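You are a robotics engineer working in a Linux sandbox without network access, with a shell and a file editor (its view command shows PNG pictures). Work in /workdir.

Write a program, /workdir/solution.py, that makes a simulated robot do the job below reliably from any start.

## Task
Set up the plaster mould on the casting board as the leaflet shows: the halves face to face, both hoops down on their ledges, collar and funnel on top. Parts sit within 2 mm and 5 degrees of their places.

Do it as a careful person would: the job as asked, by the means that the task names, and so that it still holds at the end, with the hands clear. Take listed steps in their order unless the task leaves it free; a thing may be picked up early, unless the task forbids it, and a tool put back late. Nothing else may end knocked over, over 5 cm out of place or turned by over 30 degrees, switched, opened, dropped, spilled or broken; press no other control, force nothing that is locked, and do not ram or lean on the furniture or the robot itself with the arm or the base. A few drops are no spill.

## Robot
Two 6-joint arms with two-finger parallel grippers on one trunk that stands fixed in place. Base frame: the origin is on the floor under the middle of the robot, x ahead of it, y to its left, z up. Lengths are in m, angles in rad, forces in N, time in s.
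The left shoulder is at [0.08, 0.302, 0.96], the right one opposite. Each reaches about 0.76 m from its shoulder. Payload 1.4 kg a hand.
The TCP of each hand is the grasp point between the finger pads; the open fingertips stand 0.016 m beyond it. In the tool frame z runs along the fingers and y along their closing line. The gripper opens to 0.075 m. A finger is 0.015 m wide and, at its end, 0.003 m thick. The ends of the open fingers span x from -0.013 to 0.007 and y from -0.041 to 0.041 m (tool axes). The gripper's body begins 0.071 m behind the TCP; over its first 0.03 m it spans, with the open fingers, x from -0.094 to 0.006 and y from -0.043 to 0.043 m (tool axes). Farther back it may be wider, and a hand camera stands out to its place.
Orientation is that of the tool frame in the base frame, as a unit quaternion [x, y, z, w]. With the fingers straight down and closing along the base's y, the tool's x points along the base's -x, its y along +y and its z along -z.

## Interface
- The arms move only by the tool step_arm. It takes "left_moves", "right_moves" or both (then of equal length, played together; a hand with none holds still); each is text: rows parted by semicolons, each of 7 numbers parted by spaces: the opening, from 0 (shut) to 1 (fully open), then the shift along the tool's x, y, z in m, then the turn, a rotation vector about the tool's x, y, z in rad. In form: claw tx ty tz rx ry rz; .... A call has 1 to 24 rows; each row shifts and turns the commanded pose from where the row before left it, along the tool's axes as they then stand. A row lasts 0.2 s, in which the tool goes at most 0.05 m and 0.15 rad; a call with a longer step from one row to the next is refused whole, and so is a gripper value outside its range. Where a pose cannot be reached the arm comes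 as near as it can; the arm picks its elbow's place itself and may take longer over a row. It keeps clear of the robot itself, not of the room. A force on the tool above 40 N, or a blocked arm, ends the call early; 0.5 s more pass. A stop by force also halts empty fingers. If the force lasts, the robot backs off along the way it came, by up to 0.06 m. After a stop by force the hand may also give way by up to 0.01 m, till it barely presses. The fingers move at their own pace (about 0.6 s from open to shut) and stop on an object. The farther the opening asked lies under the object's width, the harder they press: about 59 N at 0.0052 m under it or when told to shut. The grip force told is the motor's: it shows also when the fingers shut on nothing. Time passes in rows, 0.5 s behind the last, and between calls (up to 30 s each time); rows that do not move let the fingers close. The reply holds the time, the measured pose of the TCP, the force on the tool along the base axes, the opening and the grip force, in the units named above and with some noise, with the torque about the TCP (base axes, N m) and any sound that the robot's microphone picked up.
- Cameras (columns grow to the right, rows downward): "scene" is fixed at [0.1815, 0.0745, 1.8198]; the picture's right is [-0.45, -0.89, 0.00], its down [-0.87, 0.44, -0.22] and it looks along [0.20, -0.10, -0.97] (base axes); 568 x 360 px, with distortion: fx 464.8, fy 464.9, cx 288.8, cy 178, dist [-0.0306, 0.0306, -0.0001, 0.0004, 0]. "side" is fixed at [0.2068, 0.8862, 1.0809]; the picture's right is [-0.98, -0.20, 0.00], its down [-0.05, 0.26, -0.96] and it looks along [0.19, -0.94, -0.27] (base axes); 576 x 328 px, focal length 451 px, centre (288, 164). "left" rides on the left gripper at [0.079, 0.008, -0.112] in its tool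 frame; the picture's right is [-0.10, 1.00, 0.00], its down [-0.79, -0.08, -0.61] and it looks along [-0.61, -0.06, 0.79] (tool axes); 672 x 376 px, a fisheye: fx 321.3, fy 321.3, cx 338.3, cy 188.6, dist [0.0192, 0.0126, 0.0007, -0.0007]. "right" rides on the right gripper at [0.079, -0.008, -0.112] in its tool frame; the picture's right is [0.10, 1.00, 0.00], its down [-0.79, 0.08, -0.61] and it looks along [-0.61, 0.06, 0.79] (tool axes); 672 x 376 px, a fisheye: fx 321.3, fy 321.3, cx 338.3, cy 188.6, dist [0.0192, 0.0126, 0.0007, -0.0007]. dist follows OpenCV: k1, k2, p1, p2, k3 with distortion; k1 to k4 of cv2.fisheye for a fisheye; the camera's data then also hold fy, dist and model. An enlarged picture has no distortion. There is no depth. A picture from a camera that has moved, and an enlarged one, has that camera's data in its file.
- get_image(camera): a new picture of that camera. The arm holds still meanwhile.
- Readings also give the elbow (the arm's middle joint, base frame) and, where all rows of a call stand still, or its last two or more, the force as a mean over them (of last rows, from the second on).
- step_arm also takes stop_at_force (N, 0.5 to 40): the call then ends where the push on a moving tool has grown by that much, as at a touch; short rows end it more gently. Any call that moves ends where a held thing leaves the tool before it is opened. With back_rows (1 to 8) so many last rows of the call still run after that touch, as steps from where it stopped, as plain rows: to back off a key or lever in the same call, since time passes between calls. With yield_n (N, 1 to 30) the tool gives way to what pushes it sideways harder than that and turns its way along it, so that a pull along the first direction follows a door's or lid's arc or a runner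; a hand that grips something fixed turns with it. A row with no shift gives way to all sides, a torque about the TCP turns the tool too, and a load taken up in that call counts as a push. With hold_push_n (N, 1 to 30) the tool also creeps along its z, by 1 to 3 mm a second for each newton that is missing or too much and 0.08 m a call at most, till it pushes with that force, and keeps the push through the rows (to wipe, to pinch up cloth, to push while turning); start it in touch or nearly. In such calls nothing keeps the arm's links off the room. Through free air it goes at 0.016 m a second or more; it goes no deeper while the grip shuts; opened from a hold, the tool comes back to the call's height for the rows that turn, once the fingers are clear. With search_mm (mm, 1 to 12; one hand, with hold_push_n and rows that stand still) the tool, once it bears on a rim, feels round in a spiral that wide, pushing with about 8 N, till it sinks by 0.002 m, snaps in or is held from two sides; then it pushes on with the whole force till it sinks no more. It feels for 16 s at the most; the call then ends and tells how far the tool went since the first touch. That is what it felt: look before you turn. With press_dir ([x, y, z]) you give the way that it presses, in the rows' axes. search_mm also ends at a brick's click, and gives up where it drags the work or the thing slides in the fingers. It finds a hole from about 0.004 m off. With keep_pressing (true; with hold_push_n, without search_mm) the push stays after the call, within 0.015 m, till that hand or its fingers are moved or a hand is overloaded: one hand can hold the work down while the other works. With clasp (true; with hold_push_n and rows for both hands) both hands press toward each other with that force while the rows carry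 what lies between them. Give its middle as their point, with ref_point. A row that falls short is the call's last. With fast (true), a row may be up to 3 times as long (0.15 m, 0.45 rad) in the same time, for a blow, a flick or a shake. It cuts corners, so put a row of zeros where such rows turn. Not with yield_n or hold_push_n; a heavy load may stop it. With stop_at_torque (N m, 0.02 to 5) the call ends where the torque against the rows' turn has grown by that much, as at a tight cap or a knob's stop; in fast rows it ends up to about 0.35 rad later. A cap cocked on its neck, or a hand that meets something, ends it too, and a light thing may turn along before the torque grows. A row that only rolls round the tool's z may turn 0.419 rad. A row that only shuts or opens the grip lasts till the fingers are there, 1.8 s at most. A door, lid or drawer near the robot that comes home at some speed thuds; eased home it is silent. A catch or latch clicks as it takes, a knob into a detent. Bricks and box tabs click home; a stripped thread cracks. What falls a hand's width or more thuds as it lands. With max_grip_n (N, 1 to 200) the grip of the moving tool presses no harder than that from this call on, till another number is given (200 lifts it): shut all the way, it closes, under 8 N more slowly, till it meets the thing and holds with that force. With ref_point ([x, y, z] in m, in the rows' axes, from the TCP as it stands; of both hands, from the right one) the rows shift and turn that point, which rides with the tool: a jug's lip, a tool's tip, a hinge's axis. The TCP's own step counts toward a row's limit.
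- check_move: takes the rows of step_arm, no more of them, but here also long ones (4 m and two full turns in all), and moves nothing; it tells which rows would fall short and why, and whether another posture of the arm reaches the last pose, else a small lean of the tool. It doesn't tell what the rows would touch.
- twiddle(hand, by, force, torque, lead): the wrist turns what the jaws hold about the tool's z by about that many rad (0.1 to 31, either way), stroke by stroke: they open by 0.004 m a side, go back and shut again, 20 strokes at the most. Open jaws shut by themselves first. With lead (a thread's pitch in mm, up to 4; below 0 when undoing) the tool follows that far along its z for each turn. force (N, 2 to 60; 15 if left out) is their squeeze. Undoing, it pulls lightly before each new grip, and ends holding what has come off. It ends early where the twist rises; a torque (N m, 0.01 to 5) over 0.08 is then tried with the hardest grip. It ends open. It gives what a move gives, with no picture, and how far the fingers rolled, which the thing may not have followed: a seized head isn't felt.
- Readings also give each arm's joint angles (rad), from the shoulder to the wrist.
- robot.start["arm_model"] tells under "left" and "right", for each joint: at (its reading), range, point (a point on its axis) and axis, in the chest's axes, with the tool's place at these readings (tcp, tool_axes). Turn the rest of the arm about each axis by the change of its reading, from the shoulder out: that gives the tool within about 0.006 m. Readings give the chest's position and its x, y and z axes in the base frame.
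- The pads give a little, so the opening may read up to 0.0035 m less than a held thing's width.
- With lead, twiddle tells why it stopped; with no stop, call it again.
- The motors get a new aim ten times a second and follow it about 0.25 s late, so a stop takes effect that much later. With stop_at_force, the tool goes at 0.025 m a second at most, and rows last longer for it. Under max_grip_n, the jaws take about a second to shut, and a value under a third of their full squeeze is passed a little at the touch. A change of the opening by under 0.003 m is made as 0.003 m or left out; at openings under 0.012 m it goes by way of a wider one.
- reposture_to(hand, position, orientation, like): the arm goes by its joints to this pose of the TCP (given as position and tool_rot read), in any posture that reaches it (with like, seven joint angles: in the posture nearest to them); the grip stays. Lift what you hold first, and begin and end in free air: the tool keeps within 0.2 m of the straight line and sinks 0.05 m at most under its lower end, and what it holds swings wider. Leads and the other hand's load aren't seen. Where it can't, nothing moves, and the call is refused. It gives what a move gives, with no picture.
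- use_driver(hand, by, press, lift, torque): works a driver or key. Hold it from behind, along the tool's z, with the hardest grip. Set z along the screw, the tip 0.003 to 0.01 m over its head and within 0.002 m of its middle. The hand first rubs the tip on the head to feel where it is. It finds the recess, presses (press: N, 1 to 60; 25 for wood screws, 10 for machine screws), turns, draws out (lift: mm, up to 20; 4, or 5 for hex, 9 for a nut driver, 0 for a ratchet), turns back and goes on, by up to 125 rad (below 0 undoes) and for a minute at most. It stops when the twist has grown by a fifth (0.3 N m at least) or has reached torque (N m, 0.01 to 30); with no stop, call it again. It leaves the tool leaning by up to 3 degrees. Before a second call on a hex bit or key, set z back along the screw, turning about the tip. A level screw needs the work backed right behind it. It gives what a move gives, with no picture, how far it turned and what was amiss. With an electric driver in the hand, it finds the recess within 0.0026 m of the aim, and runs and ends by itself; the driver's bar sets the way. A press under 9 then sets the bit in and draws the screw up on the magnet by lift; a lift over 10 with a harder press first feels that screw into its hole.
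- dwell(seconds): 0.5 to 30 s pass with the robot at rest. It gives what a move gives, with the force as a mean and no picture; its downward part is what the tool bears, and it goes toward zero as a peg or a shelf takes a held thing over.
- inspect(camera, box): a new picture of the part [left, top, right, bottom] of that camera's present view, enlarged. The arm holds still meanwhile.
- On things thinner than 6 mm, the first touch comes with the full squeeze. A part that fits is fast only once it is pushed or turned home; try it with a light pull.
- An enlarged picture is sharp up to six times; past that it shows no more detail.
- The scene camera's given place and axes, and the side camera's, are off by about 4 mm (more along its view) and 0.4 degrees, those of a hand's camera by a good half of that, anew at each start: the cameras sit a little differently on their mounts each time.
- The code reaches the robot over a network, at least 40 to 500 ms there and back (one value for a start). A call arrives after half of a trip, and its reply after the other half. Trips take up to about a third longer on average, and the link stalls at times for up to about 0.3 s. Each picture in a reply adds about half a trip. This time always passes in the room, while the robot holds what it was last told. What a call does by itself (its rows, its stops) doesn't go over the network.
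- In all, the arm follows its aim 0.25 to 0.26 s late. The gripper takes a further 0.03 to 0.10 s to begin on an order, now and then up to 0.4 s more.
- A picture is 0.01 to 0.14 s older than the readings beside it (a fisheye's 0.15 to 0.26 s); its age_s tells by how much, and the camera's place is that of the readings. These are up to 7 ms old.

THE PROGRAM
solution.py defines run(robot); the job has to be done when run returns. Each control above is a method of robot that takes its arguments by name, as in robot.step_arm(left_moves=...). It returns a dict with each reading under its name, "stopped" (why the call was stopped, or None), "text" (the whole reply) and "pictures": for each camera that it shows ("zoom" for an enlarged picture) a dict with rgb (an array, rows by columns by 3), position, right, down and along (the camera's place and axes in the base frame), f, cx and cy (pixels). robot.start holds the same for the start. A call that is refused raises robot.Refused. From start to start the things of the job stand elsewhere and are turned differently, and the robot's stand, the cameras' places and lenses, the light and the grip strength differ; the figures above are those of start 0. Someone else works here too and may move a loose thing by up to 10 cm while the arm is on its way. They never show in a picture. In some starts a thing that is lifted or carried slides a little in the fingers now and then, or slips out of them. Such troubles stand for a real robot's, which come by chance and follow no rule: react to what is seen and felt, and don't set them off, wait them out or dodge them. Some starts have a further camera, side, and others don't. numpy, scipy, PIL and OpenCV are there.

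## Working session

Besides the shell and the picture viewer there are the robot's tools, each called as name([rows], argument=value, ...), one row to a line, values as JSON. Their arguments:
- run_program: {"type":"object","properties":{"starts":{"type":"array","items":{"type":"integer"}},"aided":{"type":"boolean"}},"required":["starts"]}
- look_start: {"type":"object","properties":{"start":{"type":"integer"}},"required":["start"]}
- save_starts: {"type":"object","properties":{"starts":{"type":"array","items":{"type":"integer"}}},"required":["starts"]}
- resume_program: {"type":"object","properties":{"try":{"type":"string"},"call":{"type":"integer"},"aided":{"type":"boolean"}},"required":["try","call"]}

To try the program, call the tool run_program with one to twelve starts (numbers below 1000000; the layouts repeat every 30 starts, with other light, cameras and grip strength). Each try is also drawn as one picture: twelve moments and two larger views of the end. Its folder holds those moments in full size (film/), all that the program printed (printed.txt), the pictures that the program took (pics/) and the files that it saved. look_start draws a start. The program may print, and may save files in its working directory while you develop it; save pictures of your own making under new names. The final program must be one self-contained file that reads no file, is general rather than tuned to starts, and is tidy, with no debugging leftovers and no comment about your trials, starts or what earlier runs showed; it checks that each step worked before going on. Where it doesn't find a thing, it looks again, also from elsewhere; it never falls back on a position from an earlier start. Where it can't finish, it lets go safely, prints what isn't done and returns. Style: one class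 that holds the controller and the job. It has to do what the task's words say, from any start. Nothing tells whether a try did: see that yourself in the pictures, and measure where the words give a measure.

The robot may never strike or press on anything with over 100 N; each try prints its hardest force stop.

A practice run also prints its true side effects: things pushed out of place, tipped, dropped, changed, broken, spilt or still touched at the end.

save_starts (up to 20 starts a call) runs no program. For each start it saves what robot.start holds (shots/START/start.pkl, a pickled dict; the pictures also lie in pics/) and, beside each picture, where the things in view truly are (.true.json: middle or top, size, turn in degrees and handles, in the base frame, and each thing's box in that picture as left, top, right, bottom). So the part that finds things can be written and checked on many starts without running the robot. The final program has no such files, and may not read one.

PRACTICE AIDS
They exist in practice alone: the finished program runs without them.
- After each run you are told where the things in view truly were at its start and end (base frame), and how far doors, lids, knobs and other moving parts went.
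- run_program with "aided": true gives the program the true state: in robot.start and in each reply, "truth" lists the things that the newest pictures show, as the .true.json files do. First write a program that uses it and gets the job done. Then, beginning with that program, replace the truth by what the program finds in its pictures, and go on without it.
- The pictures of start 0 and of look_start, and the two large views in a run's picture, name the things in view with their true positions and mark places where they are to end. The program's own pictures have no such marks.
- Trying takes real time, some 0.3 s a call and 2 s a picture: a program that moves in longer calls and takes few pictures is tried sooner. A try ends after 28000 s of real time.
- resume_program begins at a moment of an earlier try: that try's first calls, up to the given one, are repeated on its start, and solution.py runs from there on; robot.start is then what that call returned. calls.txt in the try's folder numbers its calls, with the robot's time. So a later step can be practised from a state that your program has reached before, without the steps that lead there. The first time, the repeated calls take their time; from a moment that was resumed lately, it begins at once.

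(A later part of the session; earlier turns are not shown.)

```bash
cd /workdir && cat src/c_vision.py src/c2_search.py
```

```text
# ---------------------------------------------------------------- solids and rays

def ring(x0, x1, y0, y1, z, corner=0.0):
    """A level rectangle in mm, counter-clockwise, with its corners cut off if asked."""
    if corner:
        c = corner
        points = [(x0 + c, y0), (x1 - c, y0), (x1, y0 + c), (x1, y1 - c),
                  (x1 - c, y1), (x0 + c, y1), (x0, y1 - c), (x0, y0 + c)]
    else:
        points = [(x0, y0), (x1, y0), (x1, y1), (x0, y1)]
    return np.array([(x, y, z) for x, y in points], float)


def circle(x, y, radius, z, sides=12):
    angles = np.arange(sides) * 2 * np.pi / sides
    return np.c_[x + radius * np.cos(angles), y + radius * np.sin(angles), np.full(sides, z)]


def solid(paint, *rings, edged=True):
    """The convex solid lofted through some rings (mm)."""
    rings = np.array(rings) * MM
    onward = np.roll(rings, -1, axis=1)
    middle = rings.mean((0, 1))
    normals = np.r_[np.cross(onward[:-1] - rings[1:], onward[1:] - rings[:-1]).reshape(-1, 3),
                    np.cross(rings[[0, -1]], onward[[0, -1]]).sum(1)]
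    anchors = np.r_[rings[:-1].reshape(-1, 3), rings[[0, -1], 0]]
    normals *= np.sign(((anchors - middle) * normals).sum(1))[:, None] / np.linalg.norm(normals, axis=1)[:, None]
    corners = rings.reshape(-1, 3)
    edges = np.r_[np.stack([rings, onward], 2).reshape(-1, 2, 3), np.stack([rings[:-1], rings[1:]], 2).reshape(-1, 2, 3)]
    return Record(paint=PAINTS.index(paint), normals=normals, offsets=(corners @ normals.T).max(0), corners=corners,
                  edges=edges if edged else edges[:0], middle=middle, radius=np.linalg.norm(corners - middle, axis=1).max())


def box(paint, x0, x1, y0, y1, z0, z1, bevel=0.0, edged=True):
    if not bevel:
        return solid(paint, ring(x0, x1, y0, y1, z0), ring(x0, x1, y0, y1, z1), edged=edged)
    b = bevel
    return solid(paint, ring(x0, x1, y0, y1, z0, b), ring(x0, x1, y0, y1, z1 - b, b),
                 ring(x0 + b, x1 - b, y0 + b, y1 - b, z1, b / 5), edged=edged)


def shape(solids):
    """Solids with points strung along their edges."""
    points, tangents = [np.zeros((0, 3))], [np.zeros((0, 3))]
    for a, b in np.concatenate([s.edges for s in solids]):
        count = int(size(b - a) / EDGE_SPACING + 0.3)
        points.append(a + np.outer((np.arange(count) + 0.5) / max(count, 1), b - a))
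        tangents.append(np.tile((b - a) / max(size(b - a), 1e-9), (count, 1)))
    points, tangents = np.concatenate(points), np.concatenate(tangents)
    corners = np.concatenate([s.corners for s in solids])
    low, high = corners.min(0), corners.max(0)
    return Record(solids=solids, points=points, tangents=tangents, corners=corners,
                  low=low, high=high, middle=(low + high) / 2, radius=size(high - low) / 2)


def untraced(form):
    return Record(**{**vars(form), "points": form.points[:0], "tangents": form.tangents[:0]})


def cast(bodies, origin, rays):
    """For each unit ray from the origin: the distance, body (-1: none), paint and normal of the first face it hits."""
    reach, owner = np.full(len(rays), np.inf), np.full(len(rays), -1)
    paint, facing = np.full(len(rays), PAINTS.index("unknown")), np.tile(UP, (len(rays), 1))
    for index, body in enumerate(bodies):
        axes = body.pose[:3, :3]
        start, local = (origin - body.pose[:3, 3]) @ axes, rays @ axes
        for part in body.shape.solids:
            toward = part.middle - start
            near = np.flatnonzero(toward @ toward - np.maximum(local @ toward, 0) ** 2 < part.radius ** 2)
            if not len(near):
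                continue
            rate = local[near] @ part.normals.T + 1e-12
            along = (part.offsets - part.normals @ start) / rate
            entering = np.where(rate < 0, along, -np.inf)
            face, enter = entering.argmax(1), entering.max(1)
            hit = (enter > 0) & (enter < np.where(rate > 0, along, np.inf).min(1)) & (enter < reach[near])
            near = near[hit]
            reach[near], owner[near], paint[near] = enter[hit], index, part.paint
            facing[near] = part.normals[face[hit]] @ axes.T
    return reach, owner, paint, facing


# ---------------------------------------------------------------- pictures

def tones(rgb):
    """Brightness, red against blue and green against both, on a log scale: shading changes only the first."""
    r, g, b = np.moveaxis(np.log(np.asarray(rgb, np.float32) + 12), -1, 0)
    return np.stack([(r + g + b) / 3, r - b, g - (r + b) / 2], -1)


def make_view(picture):
    rgb = np.ascontiguousarray(picture["rgb"])
    axes = Rotation.from_matrix(np.array([picture["right"], picture["down"], picture["along"]]).T).as_matrix()
    return Record(rgb=rgb.astype(np.float32), tones=tones(cv2.GaussianBlur(rgb.astype(np.float32), (0, 0), 0.7)),
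                  pose=pose(picture["position"], axes), f=float(picture["f"]),
                  centre=np.array([picture["cx"], picture["cy"]]) - 0.5, extent=np.array(rgb.shape[1::-1]))


def project(view, points):
    local = (points - view.pose[:3, 3]) @ view.pose[:3, :3]
    depth = np.maximum(local[..., 2], 1e-3)
    return view.centre + view.f * local[..., :2] / depth[..., None], depth


def rays_through(view, pixels):
    rays = np.c_[(pixels - view.centre) / view.f, np.ones(len(pixels))] @ view.pose[:3, :3].T
    return rays / np.linalg.norm(rays, axis=1)[:, None]


def within(view, pixels, border=0):
    return ((pixels >= border) & (pixels <= view.extent - 1 - border)).all(-1)


def sample(image, pixels):
    pixels = pixels.astype(np.float32)
    return cv2.remap(image, pixels[..., 0], pixels[..., 1], cv2.INTER_LINEAR, borderMode=cv2.BORDER_REPLICATE)


def expected_edges(view, bodies, wanted, pitch=4.0):
    """The points where the wanted bodies should show an edge, and the change of tone expected across each."""
    eye = view.pose[:3, 3]
    points, tangents, owner = [], [], []
    for index in wanted:
        body = bodies[index]
        distance = size(carry(body.pose, body.shape.middle[None])[0] - eye)
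        every = max(1, int(round(pitch * distance / view.f / EDGE_SPACING)))
        points.append(carry(body.pose, body.shape.points[::every]))
        tangents.append(body.shape.tangents[::every] @ body.pose[:3, :3].T)
        owner.append(np.full(len(points[-1]), index))
    points, tangents, owner = np.concatenate(points), np.concatenate(tangents), np.concatenate(owner)
    pixels, depth = project(view, points)
    along = project(view, points + tangents * 0.1 * MM)[0] - pixels
    length = np.linalg.norm(along, axis=1)
    kept = np.flatnonzero(within(view, pixels, 5) & (depth > 0.03) & (length > 0.25 * view.f * 0.1 * MM / depth))
    distance = np.linalg.norm(points[kept] - eye, axis=1)
    kept = kept[cast(bodies, eye, (points[kept] - eye) / distance[:, None])[0] > distance - 0.15 * MM]
    points, owner, pixels = points[kept], owner[kept], pixels[kept]
    normal = np.c_[-along[kept, 1], along[kept, 0]] / length[kept, None]
    offsets = np.array([-3.5, -1.6, -0.05, 0.05, 1.6, 3.5])
    rays = rays_through(view, (pixels + offsets[:, None, None] * normal).reshape(-1, 2))
    _, hit, paint, facing = (a.reshape(6, len(points), *a.shape[1:]) for a in cast(bodies, eye, rays))
    rise = facing[4, :, 2] - facing[1, :, 2]
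    outline = (paint[2] != paint[3]) & (paint[1] == paint[2]) & (paint[3] == paint[4])
    crease = ((paint[1:5] == paint[2]).all(0) & (np.abs(rise) > 0.6) & (np.abs(facing[3, :, 2] - facing[2, :, 2]) > 0.6)
              & np.isin(paint[2], CREASED))
    change = np.where(outline[:, None], PAINT_TONES[paint[4]] - PAINT_TONES[paint[1]], np.outer(np.sign(rise), [CREASE_STEP, 0, 0]))
    probe = change / TONE_SPREAD ** 2
    probe /= np.maximum((probe * change).sum(1), 1e-9)[:, None]
    distinct = np.linalg.norm(change / TONE_SPREAD, axis=1) > 1.2
    kept = ((outline & distinct) | crease) & (paint != PAINTS.index("unknown")).all(0) & (hit[2:4] == owner).any(0)
    return Record(points=points[kept], owner=owner[kept], pixels=pixels[kept], normal=normal[kept],
                  probe=probe[kept], outline=outline[kept])


def find_edges(view, edges, radius):
    """Searches across each expected edge; adds the offsets and strengths of the best few matches."""
    steps = np.arange(-radius - 3, radius + 4.0)
    sideways = edges.normal[:, ::-1] * [1, -1]
    lines = edges.pixels[:, None] + steps[:, None] * edges.normal[:, None]
    strips = [lines + side * sideways[:, None] for side in (-1.3, 0, 1.3)]
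    level = (sum(sample(view.tones, s) for s in strips) * edges.probe[:, None]).sum(2) / 3
    slope, jump = level[:, 4:-2] - level[:, 2:-4], level[:, 5:-1] - level[:, 1:-5]
    peak = (slope >= level[:, 3:-3] - level[:, 1:-5]) & (slope > level[:, 5:-1] - level[:, 3:-3])
    strength = np.where(peak & within(view, lines[:, 3:-3], 2), np.clip(np.minimum(jump, 2 * slope), 0, 1), 0)
    best = np.argsort(-strength * (1 - 0.3 * np.abs(steps[3:-3]) / radius), axis=1)[:, :4]
    rows = np.arange(len(best))[:, None]
    colours = sum(sample(view.rgb, s) for s in strips)[rows[..., None], best[..., None] + np.arange(7)]
    contrast = colours[:, :, 5] - colours[:, :, 1]
    share = ((colours - colours[:, :, 1:2]) * contrast[:, :, None]).sum(3) / ((contrast ** 2).sum(2)[..., None] + 1e-6)
    edges.offsets = steps[best + 3] + np.clip(1.5 - share[..., 2:5].sum(2), -1, 1)
    edges.strengths = np.where(strength[rows, best] > 0.22, strength[rows, best], 0)


def coarse_shift(view, edges, radius):
    """Some of the expected edges, and their pixels after the turn, scaling and shift that best lays them on those seen."""
    shrink = max(2.0, radius / 14)
    small = cv2.resize(view.tones, None, fx=1 / shrink, fy=1 / shrink, interpolation=cv2.INTER_AREA)
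    small = cv2.GaussianBlur(small, (0, 0), 0.8)
    slopes = np.concatenate([cv2.Sobel(small, cv2.CV_32F, 1, 0), cv2.Sobel(small, cv2.CV_32F, 0, 1)], 2) * 0.36
    reach = int(np.ceil(radius / shrink))
    pad = 3 * reach + 20
    slopes = np.pad(slopes, ((pad, pad), (pad, pad), (0, 0)))
    windows = np.lib.stride_tricks.sliding_window_view(slopes, (2 * reach + 1,) * 2, (0, 1))
    chosen = np.flatnonzero(edges.outline)
    chosen = chosen[::max(1, len(chosen) // 220)]
    weights = (edges.normal[chosen, :, None] * edges.probe[chosen, None]).reshape(-1, 6).astype(np.float32)
    middle = edges.pixels[chosen].mean(0)
    best, goal = -1.0, None
    for roll in np.arange(-(radius // 18), radius // 18 + 1) * 0.035:
        for scale in (1.0,) if radius < 30 else (0.95, 1.0, 1.05):
            moved = middle + scale * (edges.pixels[chosen] - middle) @ turn(2, roll)[:2, :2].T
            cells = np.round((moved + 0.5) / shrink - 0.5).astype(int) + pad - reach
            cells = np.clip(cells, 0, np.array(windows.shape[1::-1]) - 1)
            scores = np.clip(np.einsum("ncij,nc->nij", windows[cells[:, 1], cells[:, 0]], weights), 0, 0.7).mean(0)
            if scores.max() > best:
                row, column = np.unravel_index(scores.argmax(), scores.shape)
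                best, goal = scores.max(), moved + (np.array([column, row]) - reach) * shrink
    return chosen, goal


def levers(view, points, normal, pivot):
    """How far points move across their edges in the picture as their body is nudged about a pivot."""
    local = (points - view.pose[:3, 3]) @ view.pose[:3, :3]
    depth = local[:, 2:]
    push = np.c_[normal, -(normal * local[:, :2]).sum(1, keepdims=True) / depth] * view.f / depth @ view.pose[:3, :3].T
    return np.c_[push, np.cross(points - pivot, push)]


def pixel_spread(view, bodies, prior):
    """The largest standard deviation, in pixels, of the place of any edge in view, given the prior of a fit."""
    spread = 0.0
    for slot, body in enumerate(bodies, 1):
        points = carry(body.pose, body.shape.points[::20])
        pixels, depth = project(view, points)
        points = points[within(view, pixels) & (depth > 0.03)]
        own = np.r_[:6, 6 * slot:6 * slot + 6]
        for axis in np.eye(2) if len(points) else ():
            normal = np.tile(axis, (len(points), 1))
            rows = np.c_[-levers(view, points, normal, view.pose[:3, 3]), levers(view, points, normal, body.pose[:3, 3])]
            spread = max(spread, np.sqrt(((rows @ prior[np.ix_(own, own)]) * rows).sum(1).mean()))
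    return spread


def fit(view, bodies, free, prior, radii, coarse=0):
    """Nudges the camera and the free bodies until their edges lie on those in the picture.

    prior is the joint covariance of the nudges of the camera and of each free body; radii are the successive search
    distances in pixels, and coarse that of a first wide search. The result holds the new poses, the share of each
    body's edges that was found, and the terms (pull, firmness) of a Kalman update in those nudges.
    """
    view, bodies = Record(**vars(view)), [Record(shape=b.shape, pose=b.pose) for b in bodies]
    movers = [view] + [bodies[i] for i in free]
    before = [mover.pose for mover in movers]
    result = Record(nudges=np.zeros(len(prior)), pull=np.zeros(len(prior)), firmness=np.zeros(prior.shape))

    def attach(edges):
        edges.slot = np.argmax(edges.owner[:, None] == np.array(free), axis=1) + 1
        frames = inverse(np.array([mover.pose for mover in movers]))[edges.slot]
        edges.local = carry(frames, edges.points[:, None])[:, 0]

    def linearise(edges, normal):
        frames = np.array([mover.pose for mover in movers])[edges.slot]
        points, rows = carry(frames, edges.local[:, None])[:, 0], np.zeros((len(normal), len(movers), 6))
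        rows[:, 0] = -levers(view, points, normal, view.pose[:3, 3])
        rows[np.arange(len(rows)), edges.slot] = levers(view, points, normal, frames[:, :3, 3])
        return project(view, points)[0], rows.reshape(len(rows), -1)

    def solve(rows, misses, weights):
        information = rows.T @ (rows * weights[:, None])
        damping = inverse(np.eye(len(prior)) + information @ prior)
        result.pull = damping @ (rows.T @ (weights * misses) + information @ result.nudges)
        result.firmness, result.nudges = damping @ information, prior @ result.pull
        for mover, frame, step in zip(movers, before, result.nudges.reshape(-1, 6)):
            mover.pose = nudged(frame, step)

    edges = expected_edges(view, bodies, free)
    if coarse and edges.outline.sum() > 15:
        chosen, goal = coarse_shift(view, edges, coarse)
        edges = Record(points=edges.points[chosen], owner=edges.owner[chosen])
        attach(edges)
        for _ in range(3):
            (pixels, across), (_, down) = (linearise(edges, np.tile(axis, (len(goal), 1))) for axis in np.eye(2))
            solve(np.r_[across, down], (goal - pixels).T.ravel(), np.full(2 * len(goal), 1 / 900))
    for number, radius in enumerate(radii):
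        if number or coarse:
            edges = expected_edges(view, bodies, free)
        edges.found = np.zeros(len(edges.points), bool)
        if not len(edges.points):
            break
        find_edges(view, edges, radius)
        attach(edges)
        for slack in np.geomspace(radius * 0.7, max(0.8, radius * 0.2), 6):
            pixels, rows = linearise(edges, edges.normal)
            misses = edges.offsets - ((pixels - edges.pixels) * edges.normal).sum(1)[:, None]
            belief = edges.strengths / (1 + (misses / slack) ** 2) ** 2
            pick = (np.arange(len(belief)), belief.argmax(1))
            solve(rows, misses[pick], belief[pick] * np.where(edges.outline, 1, 0.4) / (2 + slack ** 2))
            edges.found = (np.abs(misses[pick]) < 1.3) & (edges.strengths[pick] > 0)
    outlines, creases = ([edges.found[(edges.owner == i) & (edges.outline == kind)] for i in free] for kind in (True, False))
    result.edges, result.eye, result.poses = edges, view.pose, [mover.pose for mover in movers[1:]]
    result.counts = np.array([len(found) for found in outlines])
    result.supports = np.array([found.sum() / (len(found) + 3) for found in outlines])
    result.creases = np.array([found.sum() / (len(found) + 10) for found in creases])
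    result.covariance = prior - prior @ result.firmness @ prior
    return result


PAINT_TONES = tones(list(COLOURS.values()))


# ---------------------------------------------------------------- searching a picture

def on_level(view, pixels, height=TABLE):
    rays, eye = rays_through(view, np.asarray(pixels, float)), view.pose[:3, 3]
    return eye + rays * ((height - eye[2]) / np.minimum(rays[:, 2], -1e-3))[:, None]


def paint_labels(view):
    """The paint of each pixel, judged against the tone of the wood within the arms' reach."""
    pixels = np.mgrid[:view.extent[0]:4, :view.extent[1]:4].reshape(2, -1).T
    near = (np.abs(on_level(view, pixels)[:, :2] - [0.45, 0.1]) < [0.25, 0.45]).all(1)
    seen, wood = view.tones[pixels[near, 1], pixels[near, 0]], PAINT_TONES[0]
    for spread in ((0.7, 0.22, 0.08), (0.4, 0.12, 0.05)):
        alike = (np.abs(seen - wood) < spread).all(1)
        wood = np.median(seen[alike], axis=0) if alike.any() else wood
    names = ("table", "board", "plaster", "unknown", "blue", "red", "yellow")
    paints = np.array([PAINTS.index(name) for name in names])
    steps = (view.tones - wood + PAINT_TONES[0])[..., None, :] - PAINT_TONES[paints]
    return paints[((steps / LABEL_SPREAD) ** 2).sum(-1).argmin(-1)]


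def paint_over(canvas, view, bodies, paint=None, corner=(0, 0)):
    """Draws the bodies' silhouettes: 1 where the paint shows (or anything, if none is named), 2 for other paints."""
    hulls = [(carry(body.pose, part.corners), part.paint) for body in bodies for part in body.shape.solids]
    for corners, own in sorted(hulls, key=lambda hull: hull[0][:, 2].max()):
        pixels = np.clip(project(view, corners)[0] - corner, -2e4, 2e4)
        cv2.fillConvexPoly(canvas, cv2.convexHull(np.round(pixels * 8).astype(np.int32)), 1 if paint in (None, own) else 2, shift=3)
    return canvas


def silhouette(view, bodies, margin=0):
    mask = paint_over(np.zeros(view.extent[::-1], np.uint8), view, bodies)
    return cv2.dilate(mask, np.ones((2 * margin + 1,) * 2)) > 0


def blobs(mask, least):
    """The pixels (column, row) of each patch of a mask that has at least so many, largest first."""
    count, labels, stats, _ = cv2.connectedComponentsWithStats(mask.astype(np.uint8))
    order = sorted(range(1, count), key=lambda i: -stats[i, cv2.CC_STAT_AREA])
    return [np.argwhere(labels == i)[:, ::-1] for i in order if stats[i, cv2.CC_STAT_AREA] >= least]


def slab(paint, points, bottom, top):
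    """A body over the convex hull of points on the table; heights in mm above the table."""
    outline = cv2.approxPolyDP(cv2.convexHull((points[:, :2] / MM).astype(np.float32)), 1.5, True)[:, 0]
    outline = cv2.convexHull(outline)[:, 0].astype(float)
    rings = [np.c_[outline, np.full(len(outline), z)] for z in (bottom, top)]
    return Record(shape=shape([solid(paint, *rings, edged=False)]), pose=pose(TABLE * UP))


def find_table(view, labels):
    wood = cv2.morphologyEx((labels == PAINTS.index("table")).astype(np.uint8), cv2.MORPH_OPEN, np.ones((7, 7)))
    patches = blobs(wood, 200)
    if not patches:
        return None
    return slab("table", on_level(view, np.concatenate([p for p in patches if len(p) > len(patches[0]) / 6])), -20, 0)


def find_easel(view, labels):
    """The leaflet's easel: a white face with wood along its lower edge and no white beside it."""
    def face(across, up):
        return np.array([(x, v * EASEL_DEPTH, max(v, 0) * EASEL_HEIGHT) for x in across for v in up]) * MM
    edge, white = EASEL_WIDTH / 2, labels == PAINTS.index("plaster")
    along, inner, outer = np.linspace(6 - edge, edge - 6, 11), (6 - edge, edge - 6), (-8 - edge, edge + 8)
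    tests = ((face(along, (0.02,)), white), (face(along, (-0.05,)), labels == PAINTS.index("table")),
             (np.r_[face(inner, (0.1, 0.3, 0.5, 0.7)), face(along[::2], (0.45, 0.97))], white),
             (face(outer, (0.02, 0.15, 0.3, 0.5)), ~white))
    best, score = np.array([0.65, 0.05, -np.pi / 2]), 0
    for steps, counts, blur in (((0.012, 0.03, 0.06), (22, 15, 17), 3), ((0.003, 0.004, 0.012), (8, 9, 8), 1)):
        grid = best + np.mgrid[tuple(slice(-n, n + 1) for n in counts)].reshape(3, -1).T * steps
        frames = pose(np.c_[grid[:, :2], np.full(len(grid), TABLE)], turn(2, grid[:, 2]))
        scores = 0
        for points, mask in tests:
            share, pixels = cv2.GaussianBlur(mask.astype(np.float32), (0, 0), blur), project(view, carry(frames, points))[0]
            columns, rows = np.moveaxis(np.clip(np.round(pixels).astype(int), 0, view.extent - 1), -1, 0)
            scores = scores + np.where(within(view, pixels), share[rows, columns], 0.55).mean(1) / len(tests)
        best, score = grid[scores.argmax()], scores.max()
    return Record(shape=SHAPES["easel"], pose=pose([*best[:2], TABLE], turn(2, best[2]))) if score > 0.65 else None


def strange_patches(view, labels, table, known, margin):
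    """The patches on the table that are neither wood nor within a margin of a known body."""
    strange = (labels != PAINTS.index("table")) & ~silhouette(view, known, margin)
    strange &= cv2.erode(silhouette(view, [table]).astype(np.uint8), np.ones((9, 9))) > 0
    return blobs(strange, 45)


def likely_poses(view, evidence, patch, group, paint, yaws):
    """Slides the silhouette of a group of bodies over a patch of the evidence; gives a score and a pose for each yaw."""
    height = TABLE + group[0].shape.middle[2]
    centre = patch.mean(0)
    spot = on_level(view, [centre], height)[0]
    frames = pose([*spot[:2], TABLE], turn(2, yaws))
    pixels = project(view, carry(frames, np.concatenate([carry(b.pose, b.shape.corners) for b in group])))[0]
    low, high = np.floor(pixels.min((0, 1))).astype(int) - 5, np.ceil(pixels.max((0, 1))).astype(int) + 5
    if (high - low).max() > 1.2 * view.extent.max():
        return []
    slide = np.ceil(np.ptp(patch, axis=0) / 2).astype(int) + 6
    window = cv2.warpAffine(evidence, np.c_[np.eye(2), slide - low], tuple(int(n) for n in high - low + 2 * slide), borderValue=0.5)
    found = []
    for frame in frames:
        bodies = [Record(shape=b.shape, pose=frame @ b.pose) for b in group]
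        stamp = paint_over(np.zeros((high - low)[::-1], np.uint8), view, bodies, paint, low)
        rim = (cv2.dilate(stamp, np.ones((7, 7))) > 0) & (stamp == 0)
        weights = (stamp == 1) / max((stamp == 1).sum(), 1) - 0.8 * rim / max(rim.sum(), 1)
        _, score, _, at = cv2.minMaxLoc(cv2.matchTemplate(window, weights.astype(np.float32), cv2.TM_CCORR))
        found.append((score, shifted(frame, on_level(view, [centre + at - slide], height)[0] - spot)))
    return found


def peaks(found):
    """Those of a round of scored yaws that beat their neighbours."""
    scores = np.array([score for score, _ in found])
    return [found[i] for i in range(len(found)) if scores[i] >= np.take(scores, range(i - 3, i + 4), mode="wrap").max()]
```

```bash
cd /workdir && cat src/d_shapes.py src/e_arm.py src/f_kit.py
```

```text
# ---------------------------------------------------------------- the kit (mm; origins at the middle of the underside)

def board_shape():
    solids = [box("board", -75, 75, -60, 60, 2.8, 20, 0.9)]
    for sx in (1, -1):
        for sy in (1, -1):
            for (x0, x1), (y0, y1) in (((49.3, 58), (12.5, 39)), ((30.5, 58), (30.3, 39))):
                solids.append(box("cleat", *sorted((sx * x0, sx * x1)), *sorted((sy * y0, sy * y1)), 19, 26, 0.35))
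    return shape(solids)


def key(x, y, z):
    return solid("plaster", circle(x, y, 5, z), circle(x, y, 4.6, z + 2), circle(x, y, 2.6, z + 6))


def half_shape():
    """The parting face looks along -x; the other three sides step in at two ledges."""
    def level(inset, z):
        return ring(-24, 24 - inset, inset - 29, 29 - inset, z)
    form = shape([solid("plaster", level(0, 0.4), level(0, 17.7)),
                  solid("plaster", level(3.1, 17.7), level(3.1, 50.4), level(4.7, 52)),
                  solid("plaster", level(6.1, 52), level(6.1, 78.4), level(7.7, 80)), key(4, 0, 80)])
    whole = (form.points[:, 0] > -23.9 * MM) | (np.abs(form.points[:, 1]) > 13 * MM)
    form.points, form.tangents = form.points[whole], form.tangents[whole]
    return form


def hoop_shape(paint, x, y, wall=2.85, top=13.8):
    form = shape([box(paint, -x, x, y - wall, y, 0.1, top), box(paint, -x, x, -y, wall - y, 0.1, top),
                  box(paint, x - wall, x, -y, y, 0.1, top), box(paint, -x, wall - x, -y, y, 0.1, top)])
    sharp = (np.abs(form.points[:, 0]) < (x - 1.5) * MM) | (np.abs(form.points[:, 1]) < (y - 1.5) * MM)
    form.points, form.tangents = form.points[sharp], form.tangents[sharp]
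    return form


def funnel_shape():
    return shape([solid("yellow", circle(0, 0, 12.9, 14, 32), circle(0, 0, 25.7, 35.6, 32), circle(0, 0, 25.9, 48, 32)),
                  solid("yellow", circle(0, 0, 6, 0, 16), circle(0, 0, 8, 14, 16))])


def easel_shape():
    x, y = EASEL_WIDTH / 2, EASEL_DEPTH
    return shape([solid("paper", ring(-x, x, 0, y + 5, 0), ring(-x, x, y, y + 5, EASEL_HEIGHT), edged=False)])


def trunk_shape():
    shoulders = [solid("unknown", circle(60, y, 55, 860), circle(60, y, 55, 1020), edged=False) for y in (-300, 300)]
    return shape([box("unknown", -80, 166, -438, 438, 800, 866, edged=False)] + shoulders)


SHAPES = {"board": board_shape(), "half": half_shape(), "funnel": funnel_shape(), "easel": easel_shape(), "trunk": trunk_shape(),
          "foot": shape([box("plaster", -48, 48, -29, 29, 1.7, 20)]
                        + [key(x, y, 20) for x in (-32, 32) for y in (-14, 14)]),
          "collar": shape([box("plaster", -42, 42, -23, 23, 0.7, 20)]),
          "blue": hoop_shape("blue", 48.5, 29.55), "red": hoop_shape("red", 45.5, 26.5),
          "holder": shape([box("holder", -30, 30, -30, 30, 0, 21)])}


# ---------------------------------------------------------------- the arms

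SIDES = {"left": 1.0, "right": -1.0}
UPPER_ARM, FOREARM, WRIST, TCP = 0.264, (0.245, 0.0, 0.06), 0.074, (-0.044, 0.0, -0.1663)
JOINT_AXES = (2, 1, 1, 1, 0, 2)
LOWEST = np.array([-2.583, -1.536, 0.48, -1.536, 0.035, -2.059])
HIGHEST = np.array([3.019, 2.059, 3.054, 1.536, 3.107, 2.059])
PARKED = np.array([-0.9, 0.0, 1.45, 1.45, 1.57, 0.0])
LINK_WEIGHTS = ((1, 14.4, (0, 0, 0.132)), (2, 9.6, (0.12, 0, 0.05)), (3, 4.6, (0.01, 0, -0.055)), (5, 9.8, (-0.01, 0, -0.05)))
FRICTION = np.array([4.0, 13.0, 10.0, 8.0, 7.0, 8.0]) * 1e-3
PLAY = np.array([3.0, 0.7, 0.5, 0.5, 0.6, 0.6]) * 1e-3
FULL_OPENING = 75 * MM

# What the pictures teach about an arm, six numbers each: joint offsets, sag per torque, play, a passing joint error,
# a nudge of the arm's base and one of the camera on its mount.
OFFSETS, SAG, BACKLASH, PASSING, BASE, MOUNT = (slice(6 * i, 6 * i + 6) for i in range(6))
ARM_MEAN = np.r_[np.zeros(6), np.array([0, 1, 2, 6, 3, 0]) * 1e-3, PLAY, np.zeros(18)]
ARM_SPREAD = np.r_[np.array([1, 1.3, 1.3, 2.5, 2.5, 2.5]) * DEG, np.array([0, 1.5, 3, 5, 4, 0]) * 1e-3, 0.4 * PLAY,
                   np.array([1.5, 1.5, 1.5, 2, 2, 2]) * 1e-3, [2 * MM] * 3, [0.2 * DEG] * 3, [2.5 * MM] * 3, [0.25 * DEG] * 3]


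def joint_signs(hand):
    return np.array([-SIDES[hand], 1, 1, 1, SIDES[hand], SIDES[hand]])


def links(hand, joints):
    """The frames of an arm's six links and of its tool, for one set of joint angles or an array of them."""
    angles = (np.asarray(joints) - np.array([0, 0, 1, 1, 1, 0]) * np.pi / 2) * joint_signs(hand)
    places = ((0.06, 0.3 * SIDES[hand], 0.96), (0.02, 0, 0), (0, 0, UPPER_ARM), FOREARM, (0, 0, -WRIST), (0, 0, 0))
    frames = [np.eye(4)]
    for i, (place, axis) in enumerate(zip(places, JOINT_AXES)):
        frames.append(frames[-1] @ pose(place, turn(axis, angles[..., i])))
    return frames[1:] + [frames[-1] @ pose(TCP, np.diag([-1.0, 1, -1]))]


def forward(hand, joints):
    return links(hand, joints)[-1]


def backward(hand, tool):
    """The joint angles for tool poses; where one is out of reach the elbow comes out straight."""
    x, z = -tool[..., :3, 0], tool[..., :3, 2]
    wrist = tool[..., :3, 3] - TCP[0] * x + TCP[2] * z - [0.06, 0.3 * SIDES[hand], 0.96]
    swing = np.arctan2(wrist[..., 1], wrist[..., 0])
    x, z, wrist = (np.einsum("...ji,...j->i...", turn(2, swing), v) for v in (x, z, wrist))
    aside, pitch = np.arcsin(np.clip(z[1], -1, 1)), np.arctan2(-z[0], -z[2])
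    out, up = wrist[0] - 0.02 + WRIST * np.sin(pitch), wrist[2] + WRIST * np.cos(pitch)
    forearm = size(FOREARM)
    bend = np.arccos(np.clip((out ** 2 + up ** 2 - UPPER_ARM ** 2 - forearm ** 2) / (2 * UPPER_ARM * forearm), -1, 1))
    shoulder = np.arctan2(out, up) - np.arctan2(forearm * np.sin(bend), UPPER_ARM + forearm * np.cos(bend))
    elbow = bend + np.arctan2(FOREARM[2], FOREARM[0])
    ahead, above = np.cos(pitch) * x[0] - np.sin(pitch) * x[2], np.sin(pitch) * x[0] + np.cos(pitch) * x[2]
    roll = np.arctan2(np.cos(aside) * x[1] + np.sin(aside) * above, ahead)
    angles = np.stack([swing, shoulder, elbow, pitch + np.pi - shoulder - elbow, aside, roll], -1)
    return angles * joint_signs(hand) + np.array([0, 0, 0, 0, np.pi / 2, 0])


def jacobian(hand, joints):
    """The nudge of the tool for each joint's turn, and the torque of gravity on each joint."""
    frames = links(hand, joints)
    axes = np.array([f[:3, axis] for f, axis in zip(frames, JOINT_AXES)]) * joint_signs(hand)[:, None]
    origins = np.array([f[:3, 3] for f in frames[:6]])
    torques = sum(-weight * np.cross(axes, carry(frames[link], np.array([centre])) - origins)[:, 2] * (np.arange(6) <= link)
                  for link, weight, centre in LINK_WEIGHTS)
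    return np.r_[np.cross(axes, frames[6][:3, 3] - origins).T, axes.T], torques


def displaced(hand, joints, by):
    """Joint angles that shift the tool by about that much, giving up its orientation first where the reach ends."""
    goal, weights = shifted(forward(hand, joints), by), np.array([1, 1, 1, 0.08, 0.08, 0.08])
    for _ in range(8):
        rates, miss = jacobian(hand, joints)[0] * weights[:, None], gap(forward(hand, joints), goal) * weights
        stiffness = np.where(np.minimum(joints - LOWEST, HIGHEST - joints) < 0.061, 0.1, 3e-4)
        step = np.linalg.solve(rates.T @ rates + np.diag(stiffness), rates.T @ miss)
        joints = np.clip(joints + np.clip(step, -0.3, 0.3), LOWEST + 0.06, HIGHEST - 0.06)
    return joints


def lever(offset):
    """How a nudge of a body shows at a point that lies this far from its origin."""
    out = np.eye(6)
    out[:3, 3:] = np.cross(offset, np.eye(3))
    return out


def in_parent(frame):
    """Turns nudges along a frame's axes into nudges along its parent's."""
    return np.kron(np.eye(2), frame[:3, :3])


# ---------------------------------------------------------------- the hand (mm, tool frame)

# Sections of a finger from its tip back: z, the span along x, thickness.
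FINGER = ((15.3, -6.3, 5.2, 3), (5, -12.8, 6.2, 4.8), (-10, -23.3, 6.2, 7.3), (-42, -46.8, 6.2, 19.5), (-62, -94, 6.2, 25))


def hand_shape(width, traced):
    """The hand as its camera sees it: either with edges to be traced, or a little larger, as a mask."""
    paint, grow = ("finger", 0) if traced else ("unknown", 1)
    solids = [box("unknown", -96, 10, -70, 70, -105, -61, edged=False)]
    for side in (1, -1):
        rings = [ring(x0 - grow, x1 + grow, *sorted(side * (width / MM / 2 + y) for y in (-grow / 2, thick + grow)), z + grow)
                 for z, x0, x1, thick in FINGER]
        solids += [solid(paint, *rings[i:i + 2], edged=traced and i < 3) for i in range(4)]
    form = shape(solids)
    front = form.points[:, 2] > -38 * MM
    form.points, form.tangents = form.points[front], form.tangents[front]
    return form


def hand_spheres():
    """Spheres that cover the shut hand, and the side to which each moves as it opens."""
    depths, *profile = np.array(((16, -7.5, 7.5, 3),) + FINGER[1:])[::-1].T
    spheres = []
    for z in (16, 11, 6, 1, -5, -12, -20, -30, -42, -52, -62):
        x0, x1, thick = (np.interp(z, depths, values) for values in profile)
        for x in np.linspace(x0, max(x1, 7.5), int((x1 - x0) / (5 if z > -10 else 11)) + 2):
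            spheres += [(x, side * y, z, 0, side) for side in (1, -1) for y in (0, thick)]
    spheres += [(x, y, -80, 11, 0) for x in np.linspace(-86, -2, 7) for y in np.linspace(-42, 42, 7)]
    spheres += [(-44, 0, -120, 32, 0), (-85, 0, -110, 20, 0), (-44, 0, -240, 50, 0), (88, 0, -124, 23, 0)]
    spheres += [(x, 0, -124, 9, 0) for x in (0, 18, 36, 54)]
    spheres += [(*point, 35, 0) for point in circle(-44, 0, 55, -170, 8)]
    spheres = np.array(spheres, float)
    return Record(centres=spheres[:, :3] * MM, radii=spheres[:, 3] * MM, sides=spheres[:, 4])


HAND = hand_spheres()


def hand_points(width):
    return HAND.centres + np.outer(HAND.sides, [0, width / 2, 0])


def clearance(points, radii, bodies, enough=40 * MM):
    """For each set of spheres, the least gap to any of the bodies, up to a gap that is enough."""
    flat = points.reshape(-1, 3)
    radii = np.broadcast_to(radii, points.shape[:-1]).ravel()
    gaps = np.full(len(flat), float(enough))
    lows, highs = (np.ascontiguousarray(flat.T + sign * (radii + enough)) for sign in (-1, 1))
    for body in bodies:
        corners = carry(body.pose, body.shape.corners)
        near = np.flatnonzero(((lows < corners.max(0)[:, None]) & (highs > corners.min(0)[:, None])).all(0))
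        local = (flat[near] - body.pose[:3, 3]) @ body.pose[:3, :3]
        faces = np.min([(part.normals @ local.T - part.offsets[:, None]).max(0) for part in body.shape.solids], axis=0)
        gaps[near] = np.minimum(gaps[near], faces - radii[near])
    return gaps.reshape(points.shape[:-1]).min(-1)


# ---------------------------------------------------------------- how the parts are held and where they go

def grips(width, offsets, heights, yaws=(0, np.pi)):
    """Tool poses in a part's frame that pinch it across its y, at all leans about the closing line."""
    offset, height, lean, yaw = (a.ravel() for a in np.meshgrid(offsets, heights, np.arange(-30, 61, 6) * DEG, yaws))
    axes = turn(2, yaw) @ turn(1, -lean) @ np.diag([-1.0, 1, -1])
    pads = np.c_[offset, np.zeros(len(offset)), height] * MM
    return Record(frames=pose(pads - PAD_DEPTH * axes[:, :, 2], axes), width=width * MM,
                  costs=((offset - np.median(offsets)) / 25) ** 2 + (height - min(heights)) / 12)


PAD_DEPTH = 8 * MM
ALONG = (-37, -29, -20, -10, 0, 10, 20, 29, 37)

# paint: its colour; period: the turn after which it looks the same; rest: height of its origin over the table;
# entry: height over its seat at which it starts to engage; rise: height from which it is lowered.
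KIT = {"board": Record(paint="board", period=np.pi, rest=0.0),
       "foot": Record(paint="plaster", period=np.pi, rest=0.0, entry=6 * MM, rise=32 * MM, grips=grips(58, ALONG, (11, 14, 17))),
       "half": Record(paint="plaster", period=2 * np.pi, rest=0.0, entry=6 * MM, rise=40 * MM,
                      grips=grips(45.8, (-13, -8, -3, 2, 7), (63, 66, 69))),
       "blue": Record(paint="blue", period=np.pi, rest=0.0, entry=34 * MM, rise=78 * MM, grips=grips(59, ALONG, (11, 13))),
       "red": Record(paint="red", period=np.pi, rest=0.0, entry=28 * MM, rise=44 * MM, grips=grips(53, ALONG, (11, 13))),
       "collar": Record(paint="plaster", period=np.pi, rest=0.0, entry=6 * MM, rise=30 * MM, grips=grips(46, ALONG[1:-1], (11, 13))),
       "funnel": Record(paint="yellow", period=15 * DEG, rest=7 * MM, entry=14 * MM, rise=30 * MM,
                        grips=grips(51.8, (0,), (42,), np.arange(24) * 15 * DEG)),
       "holder": Record(paint="holder", period=np.pi / 2, rest=0.0)}
STEPS = ("foot", "half", "half", "blue", "red", "collar", "funnel")
SEATS = {"foot": (0, 0, 20 * MM), "half": (24 * MM, 0, 20 * MM), "blue": (0, 0, 17.8 * MM), "red": (0, 0, 52 * MM),
         "collar": (0, 0, 80 * MM), "funnel": (0, 0, 6 * MM)}
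SEARCH_ORDER = (("board",), ("yellow",), ("blue",), ("red",), ("plaster", "unknown"), ("holder", "board"))
WORK_MIDDLE = np.array([0.43, 0.07])
HAND_VIEW = (150, 0, 526, 376)
RELAY_COST = 8.0
SQUEEZE = 35.0
HOVER = 55 * MM
PICTURE_NOISE = np.array([0.15 * MM] * 3 + [0.12 * DEG] * 3)


def on_table(across, angle):
    return np.array([across, across, 0, 0, 0, angle])


def opening_for(kind):
    return min(FULL_OPENING, KIT[kind].grips.width + 22 * MM)


TABLE_LEVEL = Record(shape=shape([box("table", 100, 1500, -1500, 1500, -100, 0, edged=False)]), pose=pose(TABLE * UP))
ROUTE_CHOICES = sorted(((level, back) for level in (0, 0.07, 0.1, 0.13, 0.16, 0.2, 0.24, 0.3) for back in (0, 0.1, 0.22)),
                       key=lambda choice: choice[0] + choice[1])


def between_pads(in_hand, grip):
    """A part's pose in the hand once the pads have centred it and turned its sides flat against them."""
    closing = grip[:3, 1]
    squared = nudged(in_hand, np.r_[np.zeros(3), np.cross(in_hand[:3, :3] @ closing, [0, 1, 0])])
    return shifted(squared, [0, -carry(squared, grip[None, :3, 3])[0, 1], 0])
```

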